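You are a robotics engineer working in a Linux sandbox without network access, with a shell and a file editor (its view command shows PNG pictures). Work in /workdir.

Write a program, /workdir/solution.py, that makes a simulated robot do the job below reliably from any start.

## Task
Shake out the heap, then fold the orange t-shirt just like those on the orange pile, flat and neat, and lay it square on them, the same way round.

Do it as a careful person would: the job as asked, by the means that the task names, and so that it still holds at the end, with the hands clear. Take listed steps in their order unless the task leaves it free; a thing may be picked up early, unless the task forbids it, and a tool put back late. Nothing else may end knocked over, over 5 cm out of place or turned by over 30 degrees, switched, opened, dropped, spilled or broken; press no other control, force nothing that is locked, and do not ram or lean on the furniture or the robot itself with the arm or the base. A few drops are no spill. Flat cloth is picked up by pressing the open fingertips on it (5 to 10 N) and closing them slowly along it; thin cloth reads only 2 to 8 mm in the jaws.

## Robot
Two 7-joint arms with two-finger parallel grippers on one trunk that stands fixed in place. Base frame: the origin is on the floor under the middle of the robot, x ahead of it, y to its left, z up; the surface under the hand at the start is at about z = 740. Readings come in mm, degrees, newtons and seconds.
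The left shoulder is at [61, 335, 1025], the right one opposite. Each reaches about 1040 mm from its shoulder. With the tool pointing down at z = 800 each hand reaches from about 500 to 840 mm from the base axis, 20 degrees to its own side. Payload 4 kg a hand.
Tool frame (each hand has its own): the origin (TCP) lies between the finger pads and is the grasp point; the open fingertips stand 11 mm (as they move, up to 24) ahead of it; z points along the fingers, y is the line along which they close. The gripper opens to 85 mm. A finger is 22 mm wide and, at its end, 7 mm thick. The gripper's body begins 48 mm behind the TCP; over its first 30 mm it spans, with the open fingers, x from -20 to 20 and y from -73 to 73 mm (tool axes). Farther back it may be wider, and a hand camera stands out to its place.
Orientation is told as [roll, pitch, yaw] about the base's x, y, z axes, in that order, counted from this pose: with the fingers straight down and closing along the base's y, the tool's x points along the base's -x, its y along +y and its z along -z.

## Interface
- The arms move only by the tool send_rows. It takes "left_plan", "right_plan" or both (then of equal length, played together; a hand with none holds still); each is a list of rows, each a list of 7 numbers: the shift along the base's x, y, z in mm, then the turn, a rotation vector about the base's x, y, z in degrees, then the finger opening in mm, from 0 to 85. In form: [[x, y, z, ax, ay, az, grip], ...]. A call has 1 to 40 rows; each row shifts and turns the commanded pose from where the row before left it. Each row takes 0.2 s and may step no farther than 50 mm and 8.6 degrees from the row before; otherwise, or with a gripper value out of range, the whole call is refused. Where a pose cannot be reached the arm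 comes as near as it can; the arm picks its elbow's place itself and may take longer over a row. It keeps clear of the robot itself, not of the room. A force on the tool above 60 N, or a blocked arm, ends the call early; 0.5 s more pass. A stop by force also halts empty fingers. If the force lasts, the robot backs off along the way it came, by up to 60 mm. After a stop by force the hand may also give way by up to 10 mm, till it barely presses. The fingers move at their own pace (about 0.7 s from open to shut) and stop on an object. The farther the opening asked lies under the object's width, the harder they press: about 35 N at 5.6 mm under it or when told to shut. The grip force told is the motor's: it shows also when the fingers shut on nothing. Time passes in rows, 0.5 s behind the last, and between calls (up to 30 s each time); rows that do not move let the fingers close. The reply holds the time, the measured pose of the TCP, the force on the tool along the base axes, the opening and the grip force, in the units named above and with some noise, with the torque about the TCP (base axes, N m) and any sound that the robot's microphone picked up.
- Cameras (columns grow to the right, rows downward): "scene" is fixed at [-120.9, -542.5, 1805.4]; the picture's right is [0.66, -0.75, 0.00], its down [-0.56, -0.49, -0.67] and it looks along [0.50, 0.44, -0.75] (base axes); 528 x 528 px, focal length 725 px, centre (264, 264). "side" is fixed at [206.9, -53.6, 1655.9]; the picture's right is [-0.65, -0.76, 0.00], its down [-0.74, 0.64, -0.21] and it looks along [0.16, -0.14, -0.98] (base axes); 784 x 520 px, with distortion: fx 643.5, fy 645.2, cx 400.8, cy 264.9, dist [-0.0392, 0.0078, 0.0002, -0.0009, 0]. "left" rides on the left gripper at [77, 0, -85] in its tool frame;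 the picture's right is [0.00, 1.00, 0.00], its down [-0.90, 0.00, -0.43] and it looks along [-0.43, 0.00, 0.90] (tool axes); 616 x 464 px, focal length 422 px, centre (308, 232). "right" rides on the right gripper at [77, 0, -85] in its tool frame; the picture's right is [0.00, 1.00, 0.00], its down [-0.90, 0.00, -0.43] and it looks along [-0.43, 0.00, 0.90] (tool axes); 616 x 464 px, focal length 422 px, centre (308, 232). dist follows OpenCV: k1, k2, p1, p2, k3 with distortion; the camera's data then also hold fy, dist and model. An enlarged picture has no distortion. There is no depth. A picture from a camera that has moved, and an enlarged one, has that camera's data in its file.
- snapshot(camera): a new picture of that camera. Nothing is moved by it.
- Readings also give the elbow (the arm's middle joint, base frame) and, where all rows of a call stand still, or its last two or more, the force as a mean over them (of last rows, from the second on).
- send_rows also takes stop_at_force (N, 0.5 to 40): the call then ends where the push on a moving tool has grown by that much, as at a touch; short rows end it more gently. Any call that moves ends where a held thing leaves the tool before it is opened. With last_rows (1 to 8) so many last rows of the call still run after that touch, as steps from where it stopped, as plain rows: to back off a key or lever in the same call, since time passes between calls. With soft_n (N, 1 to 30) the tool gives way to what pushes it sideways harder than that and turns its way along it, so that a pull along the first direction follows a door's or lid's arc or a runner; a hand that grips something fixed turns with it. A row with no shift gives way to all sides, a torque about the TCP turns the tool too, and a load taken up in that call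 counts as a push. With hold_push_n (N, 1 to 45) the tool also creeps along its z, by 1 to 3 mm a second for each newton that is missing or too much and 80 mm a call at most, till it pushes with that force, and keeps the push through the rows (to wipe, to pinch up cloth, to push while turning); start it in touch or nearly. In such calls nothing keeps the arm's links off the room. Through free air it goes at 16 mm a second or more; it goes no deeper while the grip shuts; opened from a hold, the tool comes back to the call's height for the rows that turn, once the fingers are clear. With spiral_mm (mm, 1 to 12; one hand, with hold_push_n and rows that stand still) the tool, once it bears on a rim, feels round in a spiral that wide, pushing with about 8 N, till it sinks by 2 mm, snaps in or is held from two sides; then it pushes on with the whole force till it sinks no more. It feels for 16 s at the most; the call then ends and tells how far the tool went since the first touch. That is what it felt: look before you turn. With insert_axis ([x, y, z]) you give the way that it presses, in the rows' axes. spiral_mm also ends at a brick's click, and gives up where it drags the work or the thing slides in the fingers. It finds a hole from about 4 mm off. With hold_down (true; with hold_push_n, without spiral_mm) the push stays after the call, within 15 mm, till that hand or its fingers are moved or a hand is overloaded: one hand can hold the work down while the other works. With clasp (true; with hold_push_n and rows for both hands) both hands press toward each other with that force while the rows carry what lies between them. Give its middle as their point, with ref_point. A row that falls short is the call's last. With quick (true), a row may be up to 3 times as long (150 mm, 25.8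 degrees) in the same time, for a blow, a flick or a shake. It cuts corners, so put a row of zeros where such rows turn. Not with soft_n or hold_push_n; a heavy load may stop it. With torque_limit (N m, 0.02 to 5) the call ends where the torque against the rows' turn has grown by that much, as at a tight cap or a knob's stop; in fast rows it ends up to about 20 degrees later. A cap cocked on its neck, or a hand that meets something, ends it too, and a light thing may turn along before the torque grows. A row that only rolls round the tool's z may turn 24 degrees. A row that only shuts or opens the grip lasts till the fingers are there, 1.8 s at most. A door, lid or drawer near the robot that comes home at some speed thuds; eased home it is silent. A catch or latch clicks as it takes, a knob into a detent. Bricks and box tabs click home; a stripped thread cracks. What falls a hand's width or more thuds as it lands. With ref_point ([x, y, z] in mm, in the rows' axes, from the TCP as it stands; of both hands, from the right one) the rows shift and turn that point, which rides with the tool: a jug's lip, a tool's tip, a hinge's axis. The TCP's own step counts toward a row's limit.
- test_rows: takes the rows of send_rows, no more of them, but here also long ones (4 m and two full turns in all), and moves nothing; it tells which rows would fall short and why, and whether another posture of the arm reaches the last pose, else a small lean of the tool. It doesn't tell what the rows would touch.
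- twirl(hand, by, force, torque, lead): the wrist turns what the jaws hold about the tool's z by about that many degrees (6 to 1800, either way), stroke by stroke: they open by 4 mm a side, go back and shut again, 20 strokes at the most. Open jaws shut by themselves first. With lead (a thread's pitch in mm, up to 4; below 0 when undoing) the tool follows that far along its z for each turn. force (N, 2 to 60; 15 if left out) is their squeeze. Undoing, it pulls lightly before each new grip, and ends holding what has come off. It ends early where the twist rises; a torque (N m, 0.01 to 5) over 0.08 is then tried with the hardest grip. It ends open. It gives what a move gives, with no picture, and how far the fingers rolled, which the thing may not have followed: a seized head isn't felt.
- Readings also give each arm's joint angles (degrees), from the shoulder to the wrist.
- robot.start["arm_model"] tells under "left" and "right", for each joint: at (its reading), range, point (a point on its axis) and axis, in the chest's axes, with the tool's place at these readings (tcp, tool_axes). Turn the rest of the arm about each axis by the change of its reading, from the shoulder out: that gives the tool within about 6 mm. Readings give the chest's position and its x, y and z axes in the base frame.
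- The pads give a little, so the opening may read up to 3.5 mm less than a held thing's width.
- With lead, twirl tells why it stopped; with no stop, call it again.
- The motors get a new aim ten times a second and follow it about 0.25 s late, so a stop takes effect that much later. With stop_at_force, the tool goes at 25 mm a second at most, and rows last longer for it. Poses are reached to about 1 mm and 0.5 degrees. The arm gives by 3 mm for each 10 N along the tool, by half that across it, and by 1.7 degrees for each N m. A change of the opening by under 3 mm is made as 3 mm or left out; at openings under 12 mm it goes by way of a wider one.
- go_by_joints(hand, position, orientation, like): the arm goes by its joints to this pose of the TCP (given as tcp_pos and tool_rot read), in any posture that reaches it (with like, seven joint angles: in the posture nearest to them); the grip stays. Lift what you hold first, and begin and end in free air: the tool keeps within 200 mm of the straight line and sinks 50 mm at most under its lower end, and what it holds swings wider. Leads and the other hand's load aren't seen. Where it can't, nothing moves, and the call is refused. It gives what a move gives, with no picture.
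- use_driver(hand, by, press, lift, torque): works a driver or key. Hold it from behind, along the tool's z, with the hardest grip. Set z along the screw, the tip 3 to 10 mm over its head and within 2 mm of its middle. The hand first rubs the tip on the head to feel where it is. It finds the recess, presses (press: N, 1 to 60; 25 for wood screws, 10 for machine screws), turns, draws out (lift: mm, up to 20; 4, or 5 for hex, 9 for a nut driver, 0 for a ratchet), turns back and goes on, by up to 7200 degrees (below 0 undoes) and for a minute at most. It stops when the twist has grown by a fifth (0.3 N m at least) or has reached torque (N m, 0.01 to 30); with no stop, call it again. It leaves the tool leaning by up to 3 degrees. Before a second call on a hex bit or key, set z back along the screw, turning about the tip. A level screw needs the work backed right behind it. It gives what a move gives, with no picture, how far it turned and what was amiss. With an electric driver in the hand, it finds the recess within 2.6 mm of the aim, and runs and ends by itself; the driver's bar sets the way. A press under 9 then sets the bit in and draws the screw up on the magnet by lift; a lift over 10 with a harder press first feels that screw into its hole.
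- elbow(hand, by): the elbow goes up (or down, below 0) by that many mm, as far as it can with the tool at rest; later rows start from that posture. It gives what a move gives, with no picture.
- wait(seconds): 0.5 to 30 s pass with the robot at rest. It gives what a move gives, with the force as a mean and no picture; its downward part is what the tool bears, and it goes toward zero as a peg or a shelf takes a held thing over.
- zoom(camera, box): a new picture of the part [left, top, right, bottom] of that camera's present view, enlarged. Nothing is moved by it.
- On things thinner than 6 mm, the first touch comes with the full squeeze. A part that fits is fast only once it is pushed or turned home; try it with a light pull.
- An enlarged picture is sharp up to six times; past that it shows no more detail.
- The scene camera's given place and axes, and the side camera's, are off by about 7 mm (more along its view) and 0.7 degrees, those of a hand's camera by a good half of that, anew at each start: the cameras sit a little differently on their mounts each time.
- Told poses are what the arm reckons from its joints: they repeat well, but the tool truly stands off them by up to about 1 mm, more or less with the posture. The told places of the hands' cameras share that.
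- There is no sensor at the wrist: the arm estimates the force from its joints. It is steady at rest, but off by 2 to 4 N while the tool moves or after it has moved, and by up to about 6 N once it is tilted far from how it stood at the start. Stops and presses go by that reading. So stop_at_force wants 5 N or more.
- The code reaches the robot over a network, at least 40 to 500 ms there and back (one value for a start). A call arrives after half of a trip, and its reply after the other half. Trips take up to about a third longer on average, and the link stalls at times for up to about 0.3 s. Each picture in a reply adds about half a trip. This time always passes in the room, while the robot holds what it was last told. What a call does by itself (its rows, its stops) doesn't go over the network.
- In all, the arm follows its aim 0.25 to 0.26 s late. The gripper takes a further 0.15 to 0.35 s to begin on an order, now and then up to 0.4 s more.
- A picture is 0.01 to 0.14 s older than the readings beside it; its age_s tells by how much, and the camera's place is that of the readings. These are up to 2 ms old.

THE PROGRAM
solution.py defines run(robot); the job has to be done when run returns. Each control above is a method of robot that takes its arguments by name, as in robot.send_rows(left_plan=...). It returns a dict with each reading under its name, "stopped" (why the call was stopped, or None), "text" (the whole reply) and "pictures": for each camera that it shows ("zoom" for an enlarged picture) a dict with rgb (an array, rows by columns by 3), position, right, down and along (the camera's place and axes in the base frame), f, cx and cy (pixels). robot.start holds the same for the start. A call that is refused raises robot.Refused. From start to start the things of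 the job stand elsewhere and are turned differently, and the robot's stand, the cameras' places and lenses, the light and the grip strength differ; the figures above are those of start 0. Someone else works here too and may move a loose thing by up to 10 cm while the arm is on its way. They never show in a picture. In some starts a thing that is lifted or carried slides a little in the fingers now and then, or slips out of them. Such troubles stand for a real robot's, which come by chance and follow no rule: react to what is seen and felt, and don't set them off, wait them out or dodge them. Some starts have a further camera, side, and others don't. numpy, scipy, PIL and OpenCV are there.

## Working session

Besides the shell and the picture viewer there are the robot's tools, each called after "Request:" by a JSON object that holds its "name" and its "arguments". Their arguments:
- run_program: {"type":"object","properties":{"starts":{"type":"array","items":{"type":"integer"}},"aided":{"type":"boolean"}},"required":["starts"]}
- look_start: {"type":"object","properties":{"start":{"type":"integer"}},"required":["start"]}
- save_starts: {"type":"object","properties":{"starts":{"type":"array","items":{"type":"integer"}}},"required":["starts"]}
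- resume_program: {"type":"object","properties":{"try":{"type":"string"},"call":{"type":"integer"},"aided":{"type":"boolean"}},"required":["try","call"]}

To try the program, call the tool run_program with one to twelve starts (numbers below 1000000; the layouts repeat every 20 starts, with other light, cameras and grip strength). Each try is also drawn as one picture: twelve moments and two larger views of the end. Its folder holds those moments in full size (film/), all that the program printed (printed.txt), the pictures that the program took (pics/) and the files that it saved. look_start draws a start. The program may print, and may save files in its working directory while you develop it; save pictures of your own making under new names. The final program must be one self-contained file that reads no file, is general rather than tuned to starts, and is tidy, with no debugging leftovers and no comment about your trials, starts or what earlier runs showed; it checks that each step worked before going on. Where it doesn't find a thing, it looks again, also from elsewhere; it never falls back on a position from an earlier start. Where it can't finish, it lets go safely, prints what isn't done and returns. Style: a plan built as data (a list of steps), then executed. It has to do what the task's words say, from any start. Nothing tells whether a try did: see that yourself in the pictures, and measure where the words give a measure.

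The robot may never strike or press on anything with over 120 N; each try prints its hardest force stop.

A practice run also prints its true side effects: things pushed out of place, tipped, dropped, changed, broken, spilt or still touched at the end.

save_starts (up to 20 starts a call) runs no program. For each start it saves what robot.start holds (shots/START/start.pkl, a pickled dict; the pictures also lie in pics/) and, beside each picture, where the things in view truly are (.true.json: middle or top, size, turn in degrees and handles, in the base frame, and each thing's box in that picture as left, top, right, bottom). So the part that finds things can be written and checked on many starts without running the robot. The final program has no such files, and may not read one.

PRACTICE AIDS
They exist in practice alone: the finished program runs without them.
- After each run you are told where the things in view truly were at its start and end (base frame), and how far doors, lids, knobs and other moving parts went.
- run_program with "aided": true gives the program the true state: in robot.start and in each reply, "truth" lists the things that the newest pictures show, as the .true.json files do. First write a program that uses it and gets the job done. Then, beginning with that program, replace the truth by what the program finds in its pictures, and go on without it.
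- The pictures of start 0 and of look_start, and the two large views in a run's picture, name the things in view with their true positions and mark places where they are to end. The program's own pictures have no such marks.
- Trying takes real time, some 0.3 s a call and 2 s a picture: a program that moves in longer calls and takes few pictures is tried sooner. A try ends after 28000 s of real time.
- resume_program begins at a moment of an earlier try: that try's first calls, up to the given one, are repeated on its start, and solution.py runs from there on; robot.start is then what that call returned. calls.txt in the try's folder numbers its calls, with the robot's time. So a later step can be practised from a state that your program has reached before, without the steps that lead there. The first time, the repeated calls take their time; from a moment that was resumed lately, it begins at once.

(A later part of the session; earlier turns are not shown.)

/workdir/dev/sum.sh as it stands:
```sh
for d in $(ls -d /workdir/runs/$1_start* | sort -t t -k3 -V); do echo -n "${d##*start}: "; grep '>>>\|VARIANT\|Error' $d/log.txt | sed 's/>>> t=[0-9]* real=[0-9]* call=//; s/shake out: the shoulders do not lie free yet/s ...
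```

```bash
cd /workdir; sed -n 1,420p dev/src/e_job.py
```

```text
# ---------------------------------------------------------------- the job

X, Y = np.eye(2)
PILE_SIZE = np.array([208.0, 232.0])        # width and length of the folded shirts
FOLDED_SIZE = np.array([196.0, 236.0])      # and of this one before it is carried
HEM_FOLD = 94.0                             # from the middle line to each side fold, at the hem
SLEEVE_FOLD = {-1: 81.0, 1: 91.0}           # and at the far and the near sleeve; these spread when it is carried
PRINT_TO_COLLAR = 123.0
PILE_TOP = TABLE_Z + 40
WORK_X = 495.0
SHAKE_Z = 1260.0
LAID_TO_X = 705.0                           # where the held edge ends after a shake
SHOULDER_HOLD = 142.0                       # from the nape to the points that it is laid flat from
HOLD_APART = 160.0                          # between the hands on the folded shirt
SPLAY = 18.0                                # the slope of the shoulders
SHORT_OF_HEM = {"left": 2.0, "right": 12.0}     # where the hands end when they fold the shirt in half
# The hands' way over the table's edge: how far inside it, how high, and how far the far hand leans aside.
LAY_WAY = [(-45, 1190), (-45, 1105), (60, 1070), (250, 905, 22), (400, 830, 12), (470, 805), (468, 753), (490, 750)]
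# Their way over the pile's edge: how far behind and above it, in shares of the length that hangs.
DRAW_WAY = [(-0.06, 0.86), (0.14, 0.83), (0.45, 0.64), (0.74, 0.32), (0.88, 0.1), (0.98, 0.04)]
# Where the stacked shirt is patted: u, v, the turn of the finger pair from the pile's axis, and its opening.
PATS = [(-82, 55, 0, 60), (82, 55, 0, 60), (82, -55, 0, 60), (-82, -55, 0, 60), (0, 88, 90, 85), (0, -80, 90, 85)]

Pile = namedtuple("Pile", "frame size patch")


def box_of(patch):
    """Frame and size of the smallest rectangle round a patch; the axis is along one side."""
    centre, size, turn = cv2.minAreaRect(patch.hull.astype(np.float32))
    return Frame(np.array(centre), toward(turn + 90)), np.array(size)


def print_place(patch, frame):
    """The u of the print's middle, the v of its upper edge, and its turn, in a frame."""
    points = patch.printed[np.linalg.norm(patch.printed - np.median(patch.printed, axis=0), axis=1) < 100]
    u, v = frame.local(points)
    turn = cv2.minAreaRect(np.column_stack([u, v]).astype(np.float32))[2]
    return np.percentile(u, [1, 99]).mean(), np.percentile(v, 99), (turn + 45) % 90 - 45


def creased_area(view, patch, chest):
    """How much of the plain cloth round the print lies in narrow shadows; the frame starts at the print's top."""
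    red = cv2.GaussianBlur(view[..., 0], (0, 0), 1.2)
    shadow = red < 0.9 * cv2.morphologyEx(red, cv2.MORPH_CLOSE, disc(15))
    plain = (patch.distance < -12) & ~morph(morph(cloth_in(view)[1], cv2.MORPH_CLOSE, 25), cv2.MORPH_DILATE, 15)
    u, v = chest.local(np.dstack([MAP_X, MAP_Y]))
    below_collar = np.hypot(u, v - PRINT_TO_COLLAR) > 96
    return (shadow & plain & below_collar & (np.abs(u) < 80) & (v > -60) & (v < 80)).sum()


def pair_at(centre, turn, span, z, yaws):
    """Both hands a span apart; at turn 0 the left one is on the left."""
    return {h: Spot(np.asarray(centre) + SIDE[h] * toward(turn + 90) * span / 2, z, yaw + turn)
            for h, yaw in zip(HANDS, yaws)}


def hands_for(points):
    """Two points in the order left, right, and the turn of that pair; the arms do not cross."""
    def turn_of(pair):
        return wrap(heading(pair[0] - pair[1]) - 90)

    def reach(pair):
        return max(gap(p, shoulder_of(h)[:2]) for h, p in zip(HANDS, pair)) + 8 * max(abs(turn_of(pair)) - 90, 0)

    left, right = min((points, points[::-1]), key=reach)
    return left, right, turn_of((left, right))


def yaws_for(*turns):
    """Hand yaws, counted from the pair's turn, that keep the wrists in range through these turns."""
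    def fitting(own):
        return 90 if min(own) > -50 else 270 if max(own) < 30 else HOME_YAW

    return fitting(turns), -fitting(np.negative(turns))


class Job:
    def __init__(self, robot):
        self.arms = Arms(robot)
        self.random = np.random.default_rng(1)
        self.table_left = None      # y of the table's free edge
        self.pile = None
        self.shirt = None           # the shirt as last seen
        self.frame = None           # its frame while it is being folded
        self.missed = []            # holds that have failed since the shirt was last moved
        self.used = []              # where the last holds lie, and how often in a row each was used
        self.thin_spreads = 0       # how often in a row both hands have left it twisted
        self.lays = 0               # how often it has been laid out from its shoulders

    @property
    def middle(self):
        """The middle of the free part of the table."""
        return np.array([WORK_X, self.table_left - 300])

    # ------------------------------------------------------------ looking

    def cloth_seen(self, pictures, z):
        on_table = (MAP_Y < self.table_left + 6) & (MAP_X > 185) & (MAP_X < 848)
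        masks = [cloth_in(top_view(p, z) * on_table[..., None]) for p in pictures]
        return np.any([m[0] for m in masks], axis=0), np.any([m[1] for m in masks], axis=0)

    def find_table(self):
        for y in (-20, 180):
            pictures = self.arms.look_down("left", np.array([WORK_X, y]))
            view = top_view(pictures[0], TABLE_Z)[(MAP_X[:, 0] > 420) & (MAP_X[:, 0] < 800)]
            green = (view[..., 1] > 1.12 * view[..., 0] + 2).mean(axis=0) > 0.35
            seen = (view.max(axis=2) > 0).mean(axis=0) > 0.9
            if green.any() and MAP_Y[0, green].max() < MAP_Y[0, seen].max() - 20:
                self.table_left = float(MAP_Y[0, green].max())
                return self.arms.go_home(["left"])
        raise Setback("the table's edge is not in view")

    def pile_in(self, pictures):
        for patch in patches(*self.cloth_seen(pictures, PILE_TOP - 8)):
            frame, size = box_of(patch)
            if np.abs(np.sort(size) - PILE_SIZE).max() > 30 or patch.area < 0.85 * size.prod():
                continue
            if len(patch.printed) < 500:
                continue
            to_collar = frame.origin - patch.printed.mean(axis=0)
            quarter = round(wrap(heading(to_collar) - heading(frame.axis)) / 90)
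            axis = toward(heading(frame.axis) + 90 * quarter)
            return Pile(Frame(frame.origin, axis), size[::-1] if quarter % 2 else size, patch)
        return None

    def find_pile(self):
        """Find the pile from high up, then measure it from straight above."""
        places = [np.array([x, self.table_left - inside]) for x, inside in ((450, 740), (560, 640), (380, 820))]
        if self.pile:
            places.insert(0, self.pile.frame.origin)
        for place in places:
            rough = self.pile_in(self.arms.look_down("right", place))
            if rough and gap(rough.frame.origin, place) > 25:
                rough = self.pile_in(self.arms.look_down("right", rough.frame.origin)) or rough
            if rough:
                self.pile = rough
                break
        self.arms.go_home(["right"])
        if not rough:
            raise Setback("the pile is not in view")

    def look(self, z=TABLE_Z + 6):
        """Find the shirt on the free part of the table."""
        for shift in (40, -120):
            pictures = self.arms.look_down("left", self.middle + [0, shift])
            cloth, printed = self.cloth_seen(pictures, z)
            found = patches(cloth & (self.pile.patch.distance > 28), printed, 8000)
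            if found:
                self.shirt = found[0]
                self.arms.grip["left"] = 85.0
                self.arms.travel([{"left": Spot(self.middle + [-60, 250], 1020, 130)}], within=np.inf)
                return self.shirt
        self.arms.go_home(["left"])
        raise Setback("the shirt is not in view")

    def calibrate(self, hand, point, z):
        """Find a camera's error from two views of the same cloth, with the hand turned between them."""
        centres = []
        for yaw in (SIDE[hand] * 90, 180):
            found = patches(*self.cloth_seen(self.arms.look_down(hand, point, yaw), z))
            centres += sorted((p.centre for p in found), key=lambda centre: gap(centre, point))[:1]
        self.arms.go_home([hand])
        if len(centres) < 2 or gap(*centres) > 28:
            raise Setback("two views of the same cloth do not agree")
        self.arms.sight_error[hand] += np.linalg.solve(np.eye(2) - turning(SIDE[hand] * 90 - 180),
                                                       centres[1] - centres[0])

    def survey(self):
        for hand in HANDS:
            self.arms.unwind(hand)
        self.find_table()
        self.find_pile()
        self.calibrate("right", self.pile.frame.origin, PILE_TOP)
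        self.look(TABLE_Z + 25)
        self.calibrate("left", np.minimum(self.shirt.centre, [440, np.inf]), TABLE_Z + 25)

    def fetch(self):
        """Take the shirt off the pile, by a part that lies beside it or else by its top."""
        pile = self.pile
        cloth, printed = self.cloth_seen(self.arms.look_down("right", pile.frame.origin), TABLE_Z + 20)
        beside = patches(cloth & (pile.patch.distance > 35), printed, 3000)
        if beside:
            point, floor = beside[0].points[np.argmin(beside[0].distance[beside[0].mask])], TABLE_Z
        else:
            point, floor = pile.frame.world(*self.random.uniform(-55, 55, 2)), PILE_TOP
        self.arms.go_home()
        self.arms.pinch({"right": Pinch(point, -HOME_YAW)}, 44, floor=floor)
        self.used = [(end, 1) for end in self.trail("right")]
        self.arms.go_home()

    def find_shirt(self):
        """See the shirt on the free part of the table; fetch it there if it lies on the pile."""
        try:
            if self.pile.patch.outside(*self.look(TABLE_Z + 20).outline.T).min() > 32:
                return
        except Setback:
            pass
        self.fetch()
        self.look(TABLE_Z + 20)

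    # ------------------------------------------------------------ shaking out

    def trail(self, hand):
        """Shake the shirt from one hand and lay it out in a line, its lowest point first."""
        yaw = SIDE[hand] * HOME_YAW
        start = self.middle + [-165, -SIDE[hand] * 205]
        end = self.middle + [200, SIDE[hand] * 180]
        over = self.middle - [60, 0]
        self.arms.travel([self.arms.raised([hand], 70), {hand: Spot(over, 1150, yaw)}, {hand: Spot(over, 1360, yaw)}])
        self.arms.shake([hand], X)
        self.arms.travel([{hand: Spot(start, 1350, yaw)}, {hand: Spot(end, TABLE_Z + 25, yaw)}])
        self.arms.let_go([hand], 50)
        return [end]

    def hang_from(self, corner):
        near_left = gap(corner, shoulder_of("left")[:2]) < 790
        hand = "left" if near_left else "right"
        if hand == "right":
            self.arms.go_home(["left"])
        inward = self.shirt.inward(corner)
        self.arms.pinch({hand: Pinch(corner + 20 * inward, yaw_closing_along(hand, left_of(inward)))}, 40)
        return self.trail(hand)

    def spread_from(self, corners, turn):
        """Shake the shirt out between both hands and draw it over the table, away from the robot."""
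        left, right = (c + 22 * self.shirt.inward(c) for c in corners)
        yaws, span = yaws_for(turn, 0), 0.94 * gap(left, right)
        self.arms.pinch({"left": Pinch(left, yaws[0] + turn), "right": Pinch(right, yaws[1] + turn)}, 40)

        def at(x, z):
            return pair_at([x, self.middle[1] - 10], 0, span, z, yaws)

        halfway = pair_at((left + right) / 4 + self.middle / 2, turn / 2, span, 950, yaws)
        self.arms.travel([self.arms.raised(HANDS, 70), halfway, at(450, 1100), at(430, SHAKE_Z)])
        self.arms.shake(HANDS, X, 1)
        span = 0.965 * self.arms.pull_taut(570)
        self.arms.travel([at(430, SHAKE_Z)])
        self.arms.shake(HANDS, X)
        hang = np.interp(span, [400, 490], [430, 310])
        self.arms.travel([at(x, TABLE_Z + 20 + hang * share) for x, share in
                          ((300, 1.12), (290, 1), (400, 0.84), (520, 0.56), (640, 0.18), (LAID_TO_X, 0))])
        self.arms.check_hold(HANDS)
        self.arms.let_go(HANDS, 45)
        return [spot.point for spot in at(LAID_TO_X, TABLE_Z).values()]

    def worth(self, corner):
        """Sharp corners that are easy to reach and have not just failed make good holds."""
        x, y = corner
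        awkward = max(x - 755, 250 - x, y - self.table_left + 15, 0)
        failed = sum(gap(corner, point) < 50 for point in self.missed)
        return -500 * self.shirt.bluntness(corner) - 4 * awkward - 200 * failed + self.random.normal(0, 10)

    def uses(self, corner):
        return max((count for point, count in self.used if gap(corner, point) < 70), default=0)

    def next_holds(self):
        """Opposite corners where the pattern shows them; else what hung lowest, with a corner far from it."""
        shirt, lie = self.shirt, Lie(self.shirt)
        corners = shirt.corners(14)
        pairs = [(-70 * (self.uses(a) ** 2 + self.uses(b) ** 2), a, b)
                 for i, a in enumerate(corners) for b in corners[:i]]
        for side in (1, -1):
            diagonal = [(side * HEM_CORNER[0], HEM_CORNER[1]), (-side * CUFF_TOP[0], CUFF_TOP[1])]
            if lie.error < 10.5 and all(lie.is_bare(*p) for p in diagonal):
                a, b = (shirt.nearest_edge(lie.place(*p)) for p in diagonal)
                pairs.append((60 - 300 * min(self.uses(a), self.uses(b)), a, b))
        # Of a shirt laid out lengthwise, one diagonal keeps the yoke's upper face up; the other turns it over.
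        keep_face = (len(shirt.printed) < 200) == (self.lays % 4 != 3)

        def merit(pair):
            bonus, a, b = pair
            if len(self.used) == 2:
                bonus += 1.2 * (LAID_TO_X - min(a[0], b[0]))
            if self.lays and not self.used:
                turn = hands_for([a, b])[2]
                bonus += 100 * ((turn > 0) == keep_face) - 4 * abs(abs(turn) - 51)
            return bonus + gap(a, b) + self.worth(a) + self.worth(b) - 300 * (gap(a, b) < 290)

        return max(pairs, key=merit)[1:]

    def shake_out(self):
        """Lift and shake the shirt by the best holds that show."""
        *holds, turn = hands_for(self.next_holds())
        after_spread = len(self.used) == 2
        self.thin_spreads = self.thin_spreads + 1 if after_spread and self.shirt.area < 80000 else 0
        one_handed = gap(*holds) < 290 or self.thin_spreads > 2
        if one_handed:
            holds = [max(holds, key=lambda p: self.worth(p) + (-p[0] if after_spread else gap(p, self.shirt.centre)))]
        counts = [self.uses(p) + 1 for p in holds]
        self.missed += holds
        ends = self.hang_from(holds[0]) if one_handed else self.spread_from(holds, turn)
        self.used, self.missed = list(zip(ends, counts)), []
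        self.arms.go_home()
        self.look()

    def shoulders_show(self):
        if not Lie(self.shirt).shoulders_free():
            return "the shoulders do not lie free yet"

    # ------------------------------------------------------------ laying flat

    def shoulder_holds(self):
        """Two points just inside the shoulders, the way to the collar, and whether the print faces up."""
        shirt = self.shirt
        place = Lie(shirt).place
        ends = [place(side * SHOULDER[0], SHOULDER[1]) for side in (1, -1)]
        up = left_of(unit(ends[0] - ends[1]))
        up *= np.sign(up @ (place(0, 450) - place(0, 400)))
        yoke = Profile(shirt, Frame((ends[0] + ends[1]) / 2, up))
        middle = yoke.collar()
        nape = yoke.frame.world(middle, yoke.end(1, middle))
        off = np.abs(np.linalg.norm(shirt.outline - nape, axis=1) - SHOULDER_HOLD) + np.maximum(-60 - yoke.v, 0)
        edges = [shirt.outline[np.argmin(off + 999 * (side * (yoke.u - middle) < 0))] for side in (1, -1)]
        chest = np.linalg.norm(shirt.printed - place(*CHEST), axis=1) < 85
        return [p + 18 * shirt.inward(p, 25) for p in edges], up, chest.sum() > 40

    def lay_flat(self):
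        """Hang the shirt from its shoulders, and draw it over the table's edge, front down."""
        holds, up, print_up = self.shoulder_holds()
        left, right, turn = hands_for(holds)
        front = -up if print_up else up
        end_turn = -90 if front @ toward(turn) > 0 else 90
        yaws, span = yaws_for(turn, 0, end_turn), max(gap(left, right), 275)
        self.arms.pinch({"left": Pinch(left, yaws[0] + turn), "right": Pinch(right, yaws[1] + turn)}, 30)
        self.used, self.lays = [], self.lays + 1

        def at(inside, z, aside=0, x=WORK_X, turn=end_turn):
            pair = pair_at([x, self.table_left - inside], turn, span, z, yaws)
            return {**pair, "right": pair["right"]._replace(aside=aside * (turn > 0))}

        halfway = pair_at((left + right) / 4 + self.middle / 2, turn / 2, span, 950, yaws)
        self.arms.travel([self.arms.raised(HANDS, 70), halfway,
                          at(240, 1100, x=450, turn=0), at(220, SHAKE_Z, x=430, turn=0)])
        self.arms.shake(HANDS, X)
        self.arms.travel([at(110, 1220, x=430, turn=end_turn * 0.6), at(20, 1215, x=450)]
                         + [at(*stage) for stage in LAY_WAY], 48)
        self.arms.check_hold(HANDS)
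        self.arms.let_go(HANDS, 28)
        self.arms.go_home()
        self.look()

    def lies_flat(self):
        self.frame, error = flat_frame(self.shirt)
        shape = Profile(self.shirt, self.frame)
        if error > 7.5:
            return "it does not lie spread"
        if len(self.shirt.printed) > 200:
            return "the print faces up"
        if abs(wrap(heading(self.frame.axis) + 90)) > 20:
            return "it lies askew"
        hem = [shape.end(-1, u) for u in range(-110, 111, 22)]
        top = [shape.end(1, side * 52, 12) for side in (1, -1)]
        if not (np.ptp(hem) < 22 and min(top) - np.median(hem) > 452):
            return "the hem or the collar is turned under"
        if min(shape.side(1, v) + shape.side(-1, v) for v in range(20, 400, 20)) < 320:
            return "a side is turned under"
        for side in (1, -1):
            if max(shape.side(side, v) for v in range(270, 400, 10)) < 195:
                return "a sleeve is hidden"

    # ------------------------------------------------------------ folding

    def fold_over(self, pinches, goals, onward, arch, width=32.0, aside=0.0):
        """Pinch, carry in an arch to the goals, and brush the edge down, onward."""
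        self.arms.pinch(pinches, width, aside=aside)

        def on_arch(hand, angle):
            pinch, goal = pinches[hand], goals[hand]
            done, rise = angle / np.pi, arch * gap(goal.point, pinch.point) * np.sin(angle)
            return Spot(pinch.point + (goal.point - pinch.point) * (1 - np.cos(angle)) / 2,
                        np.interp(done, [0, 1], [TABLE_Z + 4, goal.z]) + rise,
                        np.interp(done, [0, 1], [pinch.yaw, goal.yaw]), aside * np.sin(angle) * (hand == "right"))

        self.arms.travel([{h: on_arch(h, angle) for h in HANDS} for angle in np.linspace(0, np.pi, 7)[1:]], 25)
        self.arms.check_hold(HANDS)
        self.arms.let_go(HANDS, 28, 32 * onward)
        self.arms.go_home()

    def fold_side(self, side):
        """Fold one side with its sleeve onto the back."""
        frame, shape = self.frame, Profile(self.shirt, self.frame)
        outward = -left_of(frame.axis) * side
        hem_v = shape.end(-1, side * 125) + 25
        hem_u = shape.side(side, hem_v) - 24
        edge, inward = shape.along_outline(frame.world(side * SHOULDER[0], SHOULDER[1]), 120, side)
        on_sleeve = edge + 22 * inward
        sleeve_u, sleeve_v = np.abs(frame.local(on_sleeve))
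        slack = max(240 - sleeve_u, 0) / 4
        pinches = {"left": Pinch(frame.world(side * hem_u, hem_v), yaw_closing_along("left", outward), outward),
                   "right": Pinch(on_sleeve, yaw_closing_along("right", outward), outward)}
        goals = {"left": Spot(frame.world(side * (2 * HEM_FOLD - hem_u), hem_v),
                              TABLE_Z + 16, pinches["left"].yaw),
                 "right": Spot(frame.world(side * (2 * SLEEVE_FOLD[side] - sleeve_u - slack), sleeve_v),
                               TABLE_Z + (18 if side < 0 else 27), pinches["right"].yaw)}
        self.fold_over(pinches, goals, -outward, 0.3)
        self.look(TABLE_Z + 8)

    def side_is_straight(self, side):
        shape = Profile(self.shirt, self.frame)
        reach = np.array([shape.side(side, v) for v in range(25, 430, 15)])
        if reach.max() > HEM_FOLD + 18 or reach.min() < SLEEVE_FOLD[side] - 20:
            return "the fold is not straight"

    def square_frame(self, first, last):
        """Set the frame midway between the two long edges, as they run from v = first to last."""
        shape = Profile(self.shirt, self.frame)
        along = np.arange(first, last, 10.0)
        slope, offset = np.polyfit(along, [(shape.side(1, v) - shape.side(-1, v)) / 2 for v in along], 1)
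        origin = self.frame.world(offset, 0)
        self.frame = Frame(origin, unit(self.frame.world(offset + slope, 1) - origin))
        return Profile(self.shirt, self.frame)

    def collar_pinches(self, inset):
        """Pinches on the two shoulders of the folded shirt, square to their slope; the left hand takes the nearer."""
        shape, pinches = Profile(self.shirt, self.frame), {}
        for hand in HANDS:
            side = SIDE[hand] * np.sign(self.frame.axis[1])
            u, outward = -side * HOLD_APART / 2, toward(heading(self.frame.axis) + side * SPLAY)
            pinches[hand] = Pinch(self.frame.world(u, shape.end(1, u) - inset),
```

```bash
cd /workdir; sed -n 421,900p dev/src/e_job.py
```

```text
                                  yaw_closing_along(hand, outward, 180), outward)
        return pinches

    def fold_in_half(self):
        """Fold the collar's end over onto the hem."""
        shape = self.square_frame(30, 420)
        across = np.arange(-80, 81, 10)
        hem = np.polyfit(across, [shape.end(-1, u) for u in across], 1)
        pinches = self.collar_pinches(32)
        goals = {}
        for hand, pinch in pinches.items():
            u = self.frame.local(pinch.point)[0]
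            goals[hand] = Spot(self.frame.world(u, np.polyval(hem, u) + SHORT_OF_HEM[hand]), TABLE_Z + 30,
                               pinch.yaw + 2 * SIDE[hand] * SPLAY)
        self.fold_over(pinches, goals, -self.frame.axis, 0.21, 42, 18)
        self.look(TABLE_Z + 15)
        self.frame = Frame(self.shirt.centre, -self.frame.axis)
        self.square_frame(-90, 70)

    def is_neat(self):
        shape = Profile(self.shirt, self.frame)
        size = np.array([np.ptp(shape.u), np.ptp(shape.v)])
        if np.abs(size - FOLDED_SIZE).max() > 18 or self.shirt.area < 0.86 * size.prod():
            return "the folded shirt measures %.0f by %.0f" % tuple(size)
        if len(self.shirt.printed) < 1500:
            return "the print does not show"
        middle, top, turn = print_place(self.shirt, self.frame)
        if abs(middle) > 14 or abs(turn) > 7:
            return "the upper half lies askew"
        if abs(shape.v.max() - top - PRINT_TO_COLLAR) > 13:
            return "the collar does not lie at the end"

    # ------------------------------------------------------------ stacking

    def stack(self):
        """Carry the shirt by its fold, and draw it over the pile's far edge onto the pile."""
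        self.find_pile()
        shape, pile, turn = Profile(self.shirt, self.frame), self.pile.frame, heading(self.frame.axis)
        across = {h: -SIDE[h] * HOLD_APART / 2 for h in HANDS}
        folds = {h: shape.end(-1, across[h]) for h in HANDS}
        pinches = {h: Pinch(self.frame.world(across[h], folds[h] + 28),
                            yaw_closing_along(h, self.frame.axis, 180), -self.frame.axis) for h in HANDS}
        self.arms.pinch(pinches, 45, 8, aside=12)
        collar, hang = shape.v.max(), {h: shape.v.max() - folds[h] - 28 for h in HANDS}

        def held(place, facing, floor, out, up, aside=(0, 0)):
            """The hands, these shares of the shirt's length behind and above a place."""
            frame = Frame(place, toward(facing))
            return {h: Spot(frame.world(across[h], -out * hang[h]), floor + 14 + up * hang[h],
                            pinches[h].yaw + facing - turn, lean) for h, lean in zip(HANDS, aside)}

        def lifting(share, out, up, aside):
            return held(self.frame.origin + toward(turn * share) * collar, turn * share, TABLE_Z, out, up, (0, aside))

        facing, half = heading(pile.axis), (collar - np.mean(list(folds.values()))) / 2
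        end = pile.world(0, half - 6)
        self.arms.travel([lifting(1, 0.98, 0.12, 10), lifting(0.7, 0.94, 0.3, 15), lifting(0.3, 0.75, 0.65, 10),
                          lifting(0, 0.45, 1, 0), lifting(0, 0.3, 1.3, 0), held(end, facing, PILE_TOP, -0.06, 1.1)], 32)
        self.arms.travel([held(end, facing, PILE_TOP, out, up, (15 * out, 0)) for out, up in DRAW_WAY], 22)
        self.arms.check_hold(HANDS)
        self.arms.let_go(HANDS, 45, -18 * pile.axis)
        self.arms.go_home()

    def pat(self):
        """Press down the folds that have sprung up while the shirt hung."""
        pile = self.pile.frame
        for u, v, turn, width in PATS:
            yaw = yaw_closing_along("right", toward(heading(pile.axis) + turn), 135)
            self.arms.grip["right"] = float(width)
            self.arms.travel([self.arms.raised(["right"], 60), {"right": Spot(pile.world(u, v), PILE_TOP + 60, yaw)}])
            self.arms.sink(["right"], 68)
        self.arms.go_home(["right"])

    def lies_on_pile(self, slack=8):
        """The print tells where the shirt lies on the pile; the outline, whether anything sticks out."""
        pile = self.pile.frame
        pictures = self.arms.look_down("right", pile.origin)
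        self.arms.go_home(["right"])
        found = patches(*self.cloth_seen(pictures, PILE_TOP + 18))
        if not found or found[0].area < 0.94 * self.pile.patch.area:
            return "the pile has not grown"
        if len(found[0].printed) < 0.7 * len(self.shirt.printed):
            return "the print does not show"
        shape, before = Profile(found[0], pile), Profile(self.shirt, self.frame)
        middle, top, turn = print_place(found[0], pile)
        top_before = print_place(self.shirt, self.frame)[1] - (before.v.min() + before.v.max()) / 2
        if abs(middle) > 15 + slack or abs(top - top_before) > 15 + slack or abs(turn) > 8 + slack / 2:
            return "it does not lie square on the pile"
        if np.abs(shape.u).max() > 122 + slack or np.abs(shape.v).max() > 135 + slack:
            return "it sticks out"
        chest = Frame(pile.world(0, top), pile.axis)
        if not slack and creased_area(top_view(pictures[0], PILE_TOP + 18), found[0], chest) > 130:
            return "it is creased"

    def is_finished(self):
        return self.lies_on_pile(slack=0)

    # ------------------------------------------------------------ after a setback

    def put_down(self):
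        """Lay whatever is held on the free part of the table, and take the hands away."""
        arms = self.arms
        holding = [h for h in HANDS if arms.holds(h)]
        if len(holding) == 2:
            low = {h: arms.spot(h)._replace(z=float(np.clip(arms.spot(h).z - 60, 900, 1100))) for h in HANDS}
            shift = self.middle - (low["left"].point + low["right"].point) / 2
            arms.travel([low] + [{h: Spot(spot.point + shift, z, spot.yaw) for h, spot in low.items()}
                                 for z in (1000, TABLE_Z + 60)], 30, np.inf)
            arms.let_go(HANDS, 50)
        elif holding:
            hand, other = holding[0], HANDS[holding[0] == "left"]
            arms.grip[other] = 85.0
            arms.travel([arms.raised(HANDS, 50),
                         {hand: Spot(self.middle, 1150, SIDE[hand] * HOME_YAW), other: arms.home_spot(other)}],
                        within=np.inf)
            self.trail(hand)
        arms.go_home()

    def recover(self):
        for _ in range(3):
            try:
                self.put_down()
                return
            except (Setback, self.arms.robot.Refused) as trouble:
                print("  while recovering:", trouble)


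# ---------------------------------------------------------------- the plan

# A check tells what is amiss, or nothing. A step that fails its check goes back to its fallback;
# one that breaks off goes back to finding the shirt. Each may fail only so often.
Step = namedtuple("Step", "name action check fallback tries args", defaults=((),))

PLAN = [
    Step("survey", Job.survey, None, "survey", 4),
    Step("find the shirt", Job.find_shirt, None, "find the shirt", 8),
    Step("shake out", Job.shake_out, Job.shoulders_show, "shake out", 45),
    Step("lay flat", Job.lay_flat, Job.lies_flat, "shake out", 16),
    Step("fold far side", Job.fold_side, Job.side_is_straight, "shake out", 6, (-1,)),
    Step("fold near side", Job.fold_side, Job.side_is_straight, "shake out", 6, (1,)),
    Step("fold in half", Job.fold_in_half, Job.is_neat, "shake out", 6),
    Step("stack", Job.stack, Job.lies_on_pile, "find the shirt", 4),
    Step("pat flat", Job.pat, Job.is_finished, "find the shirt", 4),
]


def run(robot):
    job = Job(robot)
    names = [step.name for step in PLAN]
    failures = Counter()
    index = 0
    while index < len(PLAN):
        step = PLAN[index]
        try:
            step.action(job, *step.args)
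            amiss, back = step.check and step.check(job, *step.args), names.index(step.fallback)
        except (Setback, robot.Refused, ValueError, IndexError) as trouble:
            amiss, back = str(trouble), min(index, names.index("find the shirt"))
            job.recover()
        print(f"{step.name}: {amiss or 'done'}")
        failures[step.name] += bool(amiss)
        if failures[step.name] >= step.tries:
            print("Not done:", ", ".join(names[index:]))
            return
        index = back if amiss else index + 1
```

```bash
cd /workdir; bash dev/sum.sh 037; cat dev/pairs.py dev/g.py dev/e.py dev/m.py dev/up.py; cat dev/wrap.py
```

```text
100: 47 survey+;53 find the shirt+;69 s;93 s;120 s;147 shake out+;162 lay flat: it does not lie spread;187 s;210 s;235 shake out+;251 lay flat+;264 fold far side+;278 fold near side+;291 fold in half+;311 stack+;330 pat flat+;
101: 47 survey+;53 find the shirt+;69 s;93 s;118 s;144 shake out+;160 lay flat+;173 fold far side+;186 fold near side+;199 fold in half+;219 stack+;238 pat flat+;
102: 47 survey+;53 find the shirt+;69 s;94 s;133 shake out+;149 lay flat+;162 fold far side+;176 fold near side+;189 fold in half+;209 stack+;228 pat flat+;
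103: 47 survey+;53 find the shirt+;69 s;94 s;120 s;145 shake out+;160 lay flat+;174 fold far side+;187 fold near side+;200 fold in half: the upper half lies askew;216 s;231 s;261 s;286 shake out+;301 lay flat: it does not lie spread;326 shake out+;342 lay flat: it does not lie spread;366 s;390 s;415 shake out+;431 lay flat+;444 fold far side+;458 fold near side+;469 fold in half: stopped in row 1 (left hand): the held thing left the tool;475 find the shirt+;499 s;526 s;0 ND;
104: 47 survey+;53 find the shirt+;69 s;94 s;120 s;144 shake out+;160 lay flat: the hem or the collar is turned under;186 shake out+;202 lay flat+;215 fold far side+;228 fold near side+;241 fold in half+;262 stack+;281 pat flat+;
105: 47 survey+;53 find the shirt+;69 s;89 s;111 shake out+;131 lay flat: it does not lie spread;151 shake out+;167 lay flat: it does not lie spread;188 s;208 s;232 s;255 shake out+;272 lay flat: it does not lie spread;293 shake out+;305 lay flat: stopped in row 7 (right hand): the held thing left the tool;311 find the shirt+;330 s;352 s;375 s;396 s;418 shake out+;432 lay flat: stopped in row 29 (right hand): the held thing left the tool;438 find the shirt+;459 s;484 s;0 ND;
106: 42 survey+;48 find the shirt+;64 s;89 shake out+;105 lay flat: a sleeve is hidden;131 shake out+;147 lay flat+;160 fold far side+;173 fold near side+;186 fold in half+;207 stack+;226 pat flat+;
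107: 47 survey+;53 find the shirt+;69 s;93 s;117 shake out+;132 lay flat: it does not lie spread;155 s;176 s;198 s;219 s;244 s;264 shake out+;280 lay flat: it does not lie spread;303 s;326 s;346 shake out+;362 lay flat+;375 fold far side+;388 fold near side+;401 fold in half: the collar does not lie at the end;422 s;444 s;465 s;481 s;502 s;0 ND;
108: 47 survey+;53 find the shirt+;69 s;93 s;118 s;143 s;168 s;190 shake out+;202 lay flat: stopped in row 5 (left hand): the held thing left the tool;208 find the shirt+;232 s;257 s;282 s;306 shake out+;321 lay flat: it does not lie spread;345 shake out+;361 lay flat+;374 fold far side+;387 fold near side+;404 fold in half: the folded shirt measures 199 by 231;420 s;445 s;474 s;497 s;0 ND;
109: 42 survey+;48 find the shirt+;64 s;90 s;115 shake out+;130 lay flat: the hem or the collar is turned under;152 s;176 s;201 shake out+;216 lay flat+;230 fold far side+;243 fold near side+;256 fold in half: the collar does not lie at the end;272 s;301 s;326 s;346 s;373 s;402 shake out+;418 lay flat+;431 fold far side+;445 fold near side+;458 fold in half+;478 stack+;497 pat flat+;
110: 47 survey+;53 find the shirt+;68 s;92 s;115 s;140 s;163 s;190 shake out+;205 lay flat: it does not lie spread;233 shake out+;250 lay flat: the hem or the collar is turned under;276 shake out+;293 lay flat: a sleeve is hidden;321 shake out+;336 lay flat: it does not lie spread;362 s;385 s;411 shake out+;427 lay flat+;440 fold far side+;453 fold near side+;466 fold in half+;487 stack+;506 pat flat+;
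111: 47 survey+;53 find the shirt+;68 s;92 s;119 shake out+;135 lay flat: it does not lie spread;160 shake out+;176 lay flat: a sleeve is hidden;200 s;224 s;250 shake out+;266 lay flat+;279 fold far side+;293 fold near side+;306 fold in half+;326 stack+;345 pat flat+;
# before/after of a step: python3 dev/pairs.py RUN regex first count
import sys; A=sys.argv[1:]; sys.argv=['']
exec(open('/workdir/dev/v.py').read().split("if __name__")[0])
T=[]
for d in runs(A[0]):
    F=sorted(glob.glob(d+'/L*.pkl'))
    T+=[(F[k-1],f) for k,f in enumerate(F) if re.search(A[1],f.split('/')[-1])]
print(len(T)); T=T[int(A[2]):int(A[2])+int(A[3])]
out=[]
for a,b in T:
    t=tile(a,fit=False)
    if 'lay' in b:
        d=load(a); J=shirt(d); holds,up,pu=J.shoulder_holds(); yc=d['yl']-300
        for p in holds: cv2.circle(t,(int(yc+320-p[1]),int(820-p[0])),9,(0,255,255),3)
        cv2.putText(t,'UP' if pu else 'down',(8,40),0,1.3,(0,255,255),3)
    out+=[t,tile(b,fit=False)]
mont(out,cols=8,w=248)
# grid: python3 dev/g.py RUN starts cols [regex]
import sys; A=sys.argv[1:]; sys.argv=['']
exec(open('/workdir/dev/v.py').read().split("if __name__")[0])
T=[]; cols=int(A[2])
for s in A[1].split(','):
    t=[tile(f) for f in sorted(glob.glob(f'runs/{A[0]}_start{s}/L*.pkl')) if re.search(A[3] if len(A)>3 else 'shake|lay|recover|fold|lies',f.split('/')[-1])]
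    n=-(-max(len(t),1)//cols)*cols
    T+=(t+[np.zeros((640,640,3),'u1')]*cols)[:n]
mont(T,cols=cols,w=min(640,1980//cols))
# python3 dev/e.py RUN... : package, peeks, final
import sys; A=sys.argv[1:]; sys.argv=['']
exec(open('/workdir/dev/v.py').read().split("if __name__")[0])
def pack(f):
    dd=load(f); J=shirt(dd,755); o=np.ascontiguousarray(merged(dd,755).clip(0,255).astype('u1')[:,:,::-1])
    if dd['truth']:
        for p,c in zip(dd['truth']['own_corners']+[dd['truth']['neck']],[(255,0,0)]*2+[(0,255,0)]*2+[(255,0,255)]): cv2.circle(o,px(p),3,c,-1)
    o=np.pad(o,((200,200),(200,200),(0,0))); a,b=px(J.shirt.centre); o=np.ascontiguousarray(np.rot90(cv2.resize(o[b:b+400,a:a+400][::-1,::-1],(640,640)),-1))
    cv2.putText(o,f"{re.search(r'/(\d+)_start',f)[1]} {re.search(r'start(\d+)',f)[1]}:{re.search(r'/L(\d+)',f)[1]}",(8,630),0,1.2,(255,255,255),3); return o
T=[]; cols=int(A.pop(0)) if len(A[0])<3 else 4
for r in A:
    for d in runs(r):
        for f in sorted(glob.glob(d+'/L*')):
            if 'in_half' in f: T.append(pack(f))
            if 'lies_on' in f: T+=[cv2.resize(cv2.imread(g),(640,640)) for g in sorted(glob.glob(d+'/peek*.png'))]+[tile(f)]
mont(T,cols=min(len(T),cols),w=min(640,1920//min(len(T),cols)))
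# python3 dev/m.py RUN : measures of package (table) and on pile
import sys; A=sys.argv[1:]; sys.argv=['']
exec(open('/workdir/dev/v.py').read().split("if __name__")[0])
for r in A:
  for dd in runs(r):
    for f in sorted(glob.glob(dd+'/L*')):
        if not re.search('lies_on|in_half',f): continue
        d=load(f); t=d['truth']; tag=f"{re.search(r'start(\d+)',f)[1]}:{re.search(r'/L(\d+)',f)[1]}"
        if 'lies' in f:
            J=job(d); F=Frame(*d['est'][0]); P=patches(*J.cloth_seen(d['P'],798))[0]; S=Profile(P,F)
            s=f"{tag} PILE seen u[{S.u.min():.0f},{S.u.max():.0f}] v[{S.v.min():.0f},{S.v.max():.0f}] print {np.round(print_place(P,F))}"
            if t:
                T=pile_frame(d); u,v=T.local(np.array(t['corners'])[:,:2]); 
                s+=f" | est-true {np.round(np.array(T.local(F.origin)))} {wrap(heading(F.axis)-heading(T.axis)):.1f} | corners u{np.round(u)} v{np.round(v)} c{np.round(np.array(T.local(t['centre'][:2])))} hem u,v{np.round(T.local(np.array(t['own_corners'])[:2,:2])).ravel()} neck {np.round(np.array(T.local(t['neck'][:2])))} top {t['top_z']}"
            print(s)
        else:
            J=shirt(d,755); J.frame=Frame(J.shirt.centre,-J.frame.axis); S=J.square_frame(-90,70); F=J.frame
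            s=f"{tag} PACK {np.ptp(S.u):.0f}x{np.ptp(S.v):.0f} fill {J.shirt.area/np.ptp(S.u)/np.ptp(S.v):.2f} v[{S.v.min():.0f},{S.v.max():.0f}] print {np.round(print_place(J.shirt,F))} w {[round(S.side(1,v)+S.side(-1,v)) for v in (-80,0,70)]}"
            if t: s+=f" | hem v{np.round(F.local(np.array(t['own_corners'])[:2,:2])[1])} neck {np.round(np.array(F.local(t['neck'][:2])))} c{np.round(np.array(F.local(t['centre'][:2])))} top {t['top_z']}"
            print(s)
import sys; A=sys.argv[1:]; sys.argv=['']
exec(open('/workdir/dev/v.py').read().split("if __name__")[0])
def upright(f,z,k=2):
    d=load(f); F=pile_frame(d) if d['pile'] else Frame(*d['est'][0]); o=merged(d,z).clip(0,255).astype('u1')[:,:,::-1]
    u,v=np.meshgrid((np.arange(320*k)+.5)/k-160,160-(np.arange(320*k)+.5)/k); W=F.origin-left_of(F.axis)*u[...,None]+F.axis*v[...,None]-MAP_CORNER
    o=cv2.remap(np.ascontiguousarray(o),W[...,1].astype('f4'),W[...,0].astype('f4'),cv2.INTER_CUBIC)
    cv2.rectangle(o,(int((160-107.5)*k),(160-122)*k),(int((160+107.5)*k),(160+122)*k),(255,255,0),1)
    if d['truth'] and 'lies' in f:
        for p,c in zip(d['truth']['own_corners'][:2]+[d['truth']['neck']],[(255,0,0)]*2+[(255,0,255)]):
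            a,b=F.local(p[:2]); cv2.circle(o,(int((160+a)*k),int((160-b)*k)),4,c,-1)
    cv2.putText(o,f"{re.search(r'(\d+)_start',f)[1]} {re.search(r'start(\d+)',f)[1]}:{re.search(r'/L(\d+)',f)[1]}",(8,630),0,1,(255,255,255),2)
    return o
T=[]
for a in A:
    for f in sorted(glob.glob('runs/'+a if '/' in a else f'runs/{a}_start*/L*lies*')): T.append(upright(f,795 if 'lies' in f else 775))
c=min(len(T),3 if len(T)<7 else 4); mont(T,cols=c,w=min(640,1920//c))

# ======== practice wrapper
import time as _time, pickle as _pickle, builtins as _b, traceback as _tb
_L=open('log.txt','a'); _T0=_time.time(); _S=dict(calls=0,n=0,truth=None,pile=None,t=0,stage='')
def log(*a): _b.print(*a,file=_L,flush=True)
def print(*a):
    log('>>>',f"t={_S['t']:.0f} real={_time.time()-_T0:.0f} call={_S['calls']}",*a)
    if _time.time()-_T0>globals().get('REAL_LIMIT',1e9) and str(a[0]).startswith(('shake','find')): log('>>> t=0 real=0 call=0 Not done'); raise SystemExit
class _Robot:
    def __init__(s,r): s.r=r; s.start=r.start; s.Refused=r.Refused; s.keep(r.start); _S['t']=r.start['t']
    def keep(s,r):
        for t in r.get('truth') or []:
            if t['name']=='orange t-shirt': _S['truth']=t
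            if t['name']=='folded orange t-shirt' and t['centre'][2]>765: _S['pile']=t
    def __getattr__(s,n):
        def f(**k):
            import sys
            try: L=getattr(s.r,n)(**k)
            except s.Refused as e: log('REFUSED',n,e); raise
            _S['calls']+=1; s.keep(L); _S['t']=L.get('t',_S['t'])
            if n not in('snapshot','zoom'):
                who=[]; fr=sys._getframe(1)
                while fr and len(who)<5:
                    if fr.f_code.co_name not in('send','move','f','run','_run','w'): who.append(fr.f_code.co_name)
                    if fr.f_code.co_name=='run': break
                    fr=fr.f_back
                hs=[h for h in HANDS if h+'_plan' in k or k.get('hand')==h]
                log(f"#{_S['calls']} {n if n!='send_rows' else ''} {'<'.join(who)} t={L['t']} r={_time.time()-_T0:.0f} {'STOP '+L['stopped'][:90] if L['stopped'] and 'stop_at_force' not in k else ''}",*[f"| {h[0]} {np.round(L[h+'_tcp_pos']).astype(int)} {np.round(L[h+'_tool_rot']).astype(int)} F{L[h+'_force']} w{L[h+'_grip_width']} j{np.round(L[h+'_joint angles']).astype(int)}" for h in hs],[l[:200] for l in L['text'].split('\n') if 'reach' in l or 'sound' in l or 'heard' in l] or '')
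            return L
        return f
_ld=Arms.look_down
def look_down(s,hand,point,yaw=180):
    P=_ld(s,hand,point,yaw); _S['n']+=1
    import sys; fr=sys._getframe(1); who=[]
    while fr and len(who)<2: who.append(fr.f_code.co_name); fr=fr.f_back
    name=who[1] if who[0]=='look' else who[0]
    J=_S.get('job')
    enc=[{**{k:v for k,v in p.items() if k!='rgb'},'png':cv2.imencode('.png',p['rgb'])[1]} for p in P]
    _pickle.dump(dict(P=enc,truth=_S['truth'],pile=_S['pile'],hand=hand,name=name,yl=J.table_left,frame=J.frame and tuple(J.frame),est=J.pile and (tuple(J.pile.frame),J.pile.size),call=_S['calls'],t=_S['t'],err=s.sight_error),open(f"L{_S['n']:02d}_{name}.pkl",'wb'))
    t=_S['truth']
    if t: log('TRUTH',_S['n'],name,f"call={_S['calls']}",{k:t[k] for k in('centre','own_corners','neck','lies_open','top_z','corners')})
    return P
Arms.look_down=look_down
_ji=Job.__init__
def _init(s,r): _ji(s,r); _S['job']=s
Job.__init__=_init
_run=run
def run(robot):
    R=_Robot(robot)
    try:
        if 'prepare' in globals(): prepare(R)
        _run(R)
    except SystemExit: pass
    except Exception: log(_tb.format_exc()); _b.print(_tb.format_exc()[-120:])
    _b.print('t',_S['t'])
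```

```bash
cd /workdir; for s in 103 105 107 108 109; do echo == $s; cat runs/037_start$s/printed.txt | cut -c1-150; done
```

```text
== 103
t 1366.1
== 105
t 1328.6
== 107
t 1351.9
== 108
t 1312.3
== 109
t 1281.5
```

```bash
cd /workdir; cat dev/sum.sh; python3 dev/pairs.py 037 lay_flat 0 32; cp dev/o.jpg dev/o1.jpg; python3 dev/e.py 037; cp dev/o.jpg dev/o2.jpg; python3 dev/m.py 037
```

```text
for d in $(ls -d /workdir/runs/$1_start* | sort -t t -k3 -V); do echo -n "${d##*start}: "; grep '>>>\|VARIANT\|Error' $d/log.txt | sed 's/>>> t=[0-9]* real=[0-9]* call=//; s/shake out: the shoulders do not lie free yet/s/; s/: done/+/; s/Not done.*/ND/' | cut -c1-110 | tr '\n' ';' ; echo; done
31
100:21 PACK 185x239 fill 0.91 v[-112,126] print [5. 8. 3.] w [178, 182, 183] | hem v[102. 100.] neck [ -9. 108.] c[-5. -6.] top 786.0
100:23 PILE seen u[-112,100] v[-120,130] print [ 3. -1.  6.] | est-true [-1.  2.] -0.0 | corners u[ -94.   84.  104. -109.] v[-116. -111.  107.   92.] c[-7. -4.] hem u,v[-41.  35. 106. 100.] neck [-24. 114.] top 820.0
100:24 PILE seen u[-114,101] v[-121,130] print [ 2. -1.  5.] | est-true [-1.  2.] -0.0 | corners u[-94.  85. 104. -99.] v[-119. -114.  107.  111.] c[-8. -4.] hem u,v[-43.  34. 108. 101.] neck [-25. 114.] top 811.0
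101:17 PACK 196x241 fill 0.91 v[-114,127] print [-7.  7. -1.] w [195, 188, 189] | hem v[113.  92.] neck [ -3. 101.] c[ 1. -5.] top 789.0
101:19 PILE seen u[-116,113] v[-117,124] print [-6. -7.  1.] | est-true [1. 1.] -0.3 | corners u[ -97.   83.  103. -116.] v[-108. -117.  112.   92.] c[ 2. -0.] hem u,v[ -3.  63. 120. 111.] neck [-17. 111.] top 817.0
101:20 PILE seen u[-117,113] v[-118,124] print [-7. -6.  3.] | est-true [1. 1.] -0.3 | corners u[ -97.   84.  103. -116.] v[-111. -118.  112.   92.] c[ 2. -0.] hem u,v[ -4.  63. 121. 111.] neck [-18. 111.] top 813.0
102:16 PACK 197x242 fill 0.91 v[-114,128] print [12.  3.  4.] w [194, 195, 189] | hem v[102.  97.] neck [ -8. 110.] c[-5. -6.] top 781.0
102:18 PILE seen u[-113,108] v[-117,124] print [ 7. -5.  4.] | est-true [0. 2.] -0.4 | corners u[ -97.   93.  111. -110.] v[-101. -107.  110.   81.] c[-2. -5.] hem u,v[-2. 45. 95. 99.] neck [-24. 111.] top 824.0
102:19 PILE seen u[-116,108] v[-121,124] print [ 4. -5.  5.] | est-true [-1.  2.] -0.4 | corners u[-100.   95.  111. -117.] v[-106. -109.  111.   82.] c[-4. -5.] hem u,v[ -4.  43. 101.  97.] neck [-24. 114.] top 815.0
103:17 PACK 181x232 fill 0.94 v[-114,117] print [17. -1.  0.] w [170, 179, 178] | hem v[ 98. 113.] neck [ 25. 102.] c[ 1. -6.] top 785.0
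104:19 PACK 183x233 fill 0.93 v[-118,115] print [ 13. -10.  -3.] w [170, 178, 182] | hem v[111. 111.] neck [ 12. 102.] c[-5. -6.] top 794.0
104:21 PILE seen u[-120,103] v[-114,135] print [  8. -12.  -1.] | est-true [0. 0.] -0.1 | corners u[-93.  74.  86. -82.] v[ -98. -110.  124.  135.] c[-4.  4.] hem u,v[-29.  31. 116. 116.] neck [ -6. 113.] top 819.0
104:22 PILE seen u[-118,105] v[-116,134] print [  5. -11.   1.] | est-true [0. 0.] -0.1 | corners u[-94.  74.  88. -86.] v[-102. -114.  124.  132.] c[-4.  4.] hem u,v[-26.  33. 121. 117.] neck [ -7. 114.] top 816.0
106:16 PACK 199x227 fill 0.96 v[-112,115] print [ 4. -7.  3.] w [192, 198, 192] | hem v[109. 101.] neck [-7. 97.] c[-6. -6.] top 782.0
106:18 PILE seen u[-121,97] v[-108,130] print [ 2. -9.  8.] | est-true [-1.  1.] -1.0 | corners u[ 90.  88. -82. -97.] v[-99. 125. 137. -95.] c[-7.  1.] hem u,v[-26.  29. 128. 100.] neck [-19. 111.] top 822.0
106:19 PILE seen u[-122,97] v[-110,130] print [ 0. -8.  6.] | est-true [-1.  1.] -1.0 | corners u[ 90.  93. -84. -95.] v[ -99.  125.  138. -103.] c[-7.  2.] hem u,v[-28.  29. 132. 104.] neck [-22. 113.] top 813.0
107:27 PACK 192x236 fill 0.94 v[-119,117] print [  5. -20.   3.] w [177, 184, 192] | hem v[115. 109.] neck [-15.  87.] c[ -9. -15.] top 781.0
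108:26 PACK 199x231 fill 0.85 v[-115,116] print [ 9. 14. -9.] w [190, 183, 180] | hem v[105.  98.] neck [25. 64.] c[ 0. -5.] top 796.0
109:19 PACK 197x226 fill 0.95 v[-110,116] print [6. 8. 3.] w [196, 194, 193] | hem v[102.  94.] neck [ 3. 82.] c[-1. -3.] top 788.0
109:29 PACK 186x231 fill 0.93 v[-116,115] print [ 6. -5. -1.] w [167, 179, 182] | hem v[106. 114.] neck [ 14. 103.] c[  1. -10.] top 789.0
109:31 PILE seen u[-104,110] v[-117,128] print [ 3. -9.  3.] | est-true [2. 0.] 0.6 | corners u[  79.   82. -100.  -85.] v[-105.  128.  107. -101.] c[0. 0.] hem u,v[-25.  44. 103. 132.] neck [  0. 111.] top 825.0
109:32 PILE seen u[-105,109] v[-120,128] print [ 3. -8.  3.] | est-true [2. 0.] 0.6 | corners u[ -83.   81.   84. -105.] v[-112. -105.  127.  109.] c[0. 0.] hem u,v[-28.  48. 107. 134.] neck [ -1. 113.] top 820.0
110:29 PACK 188x240 fill 0.92 v[-114,126] print [-12.   5.   1.] w [185, 185, 187] | hem v[106. 104.] neck [-13. 112.] c[-6. -6.] top 779.0
110:31 PILE seen u[-102,97] v[-117,127] print [-10.  -3.   2.] | est-true [ 1. -1.] -0.1 | corners u[  90.   91. -103.  -90.] v[-108.  119.  113. -112.] c[-4. -1.] hem u,v[-26.  56. 110. 117.] neck [-12. 113.] top 818.0
110:32 PILE seen u[-105,98] v[-116,122] print [-10.  -2.   2.] | est-true [ 1. -1.] -0.1 | corners u[  91.   92. -105.  -90.] v[-108.  119.  112. -114.] c[-5. -1.] hem u,v[-28.  51. 113. 121.] neck [-14. 115.] top 816.0
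111:22 PACK 194x230 fill 0.94 v[-111,120] print [5. 5. 4.] w [189, 193, 192] | hem v[ 98. 101.] neck [ -1. 109.] c[-3. -5.] top 787.0
111:24 PILE seen u[-106,104] v[-113,128] print [ 3. -1.  5.] | est-true [0. 0.] -0.2 | corners u[ -90.   90.  103. -105.] v[-105. -108.  111.  101.] c[-2. -0.] hem u,v[-20.  36.  90.  88.] neck [-10. 118.] top 821.0
111:25 PILE seen u[-107,104] v[-116,127] print [ 1. -0.  4.] | est-true [0. 0.] -0.2 | corners u[ -90.   92.  105. -106.] v[-113. -107.  112.  103.] c[-2. -0.] hem u,v[-18.  36.  95.  83.] neck [-11. 121.] top 815.0
```

View /workdir/dev/o1.jpg

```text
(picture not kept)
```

View /workdir/dev/o2.jpg

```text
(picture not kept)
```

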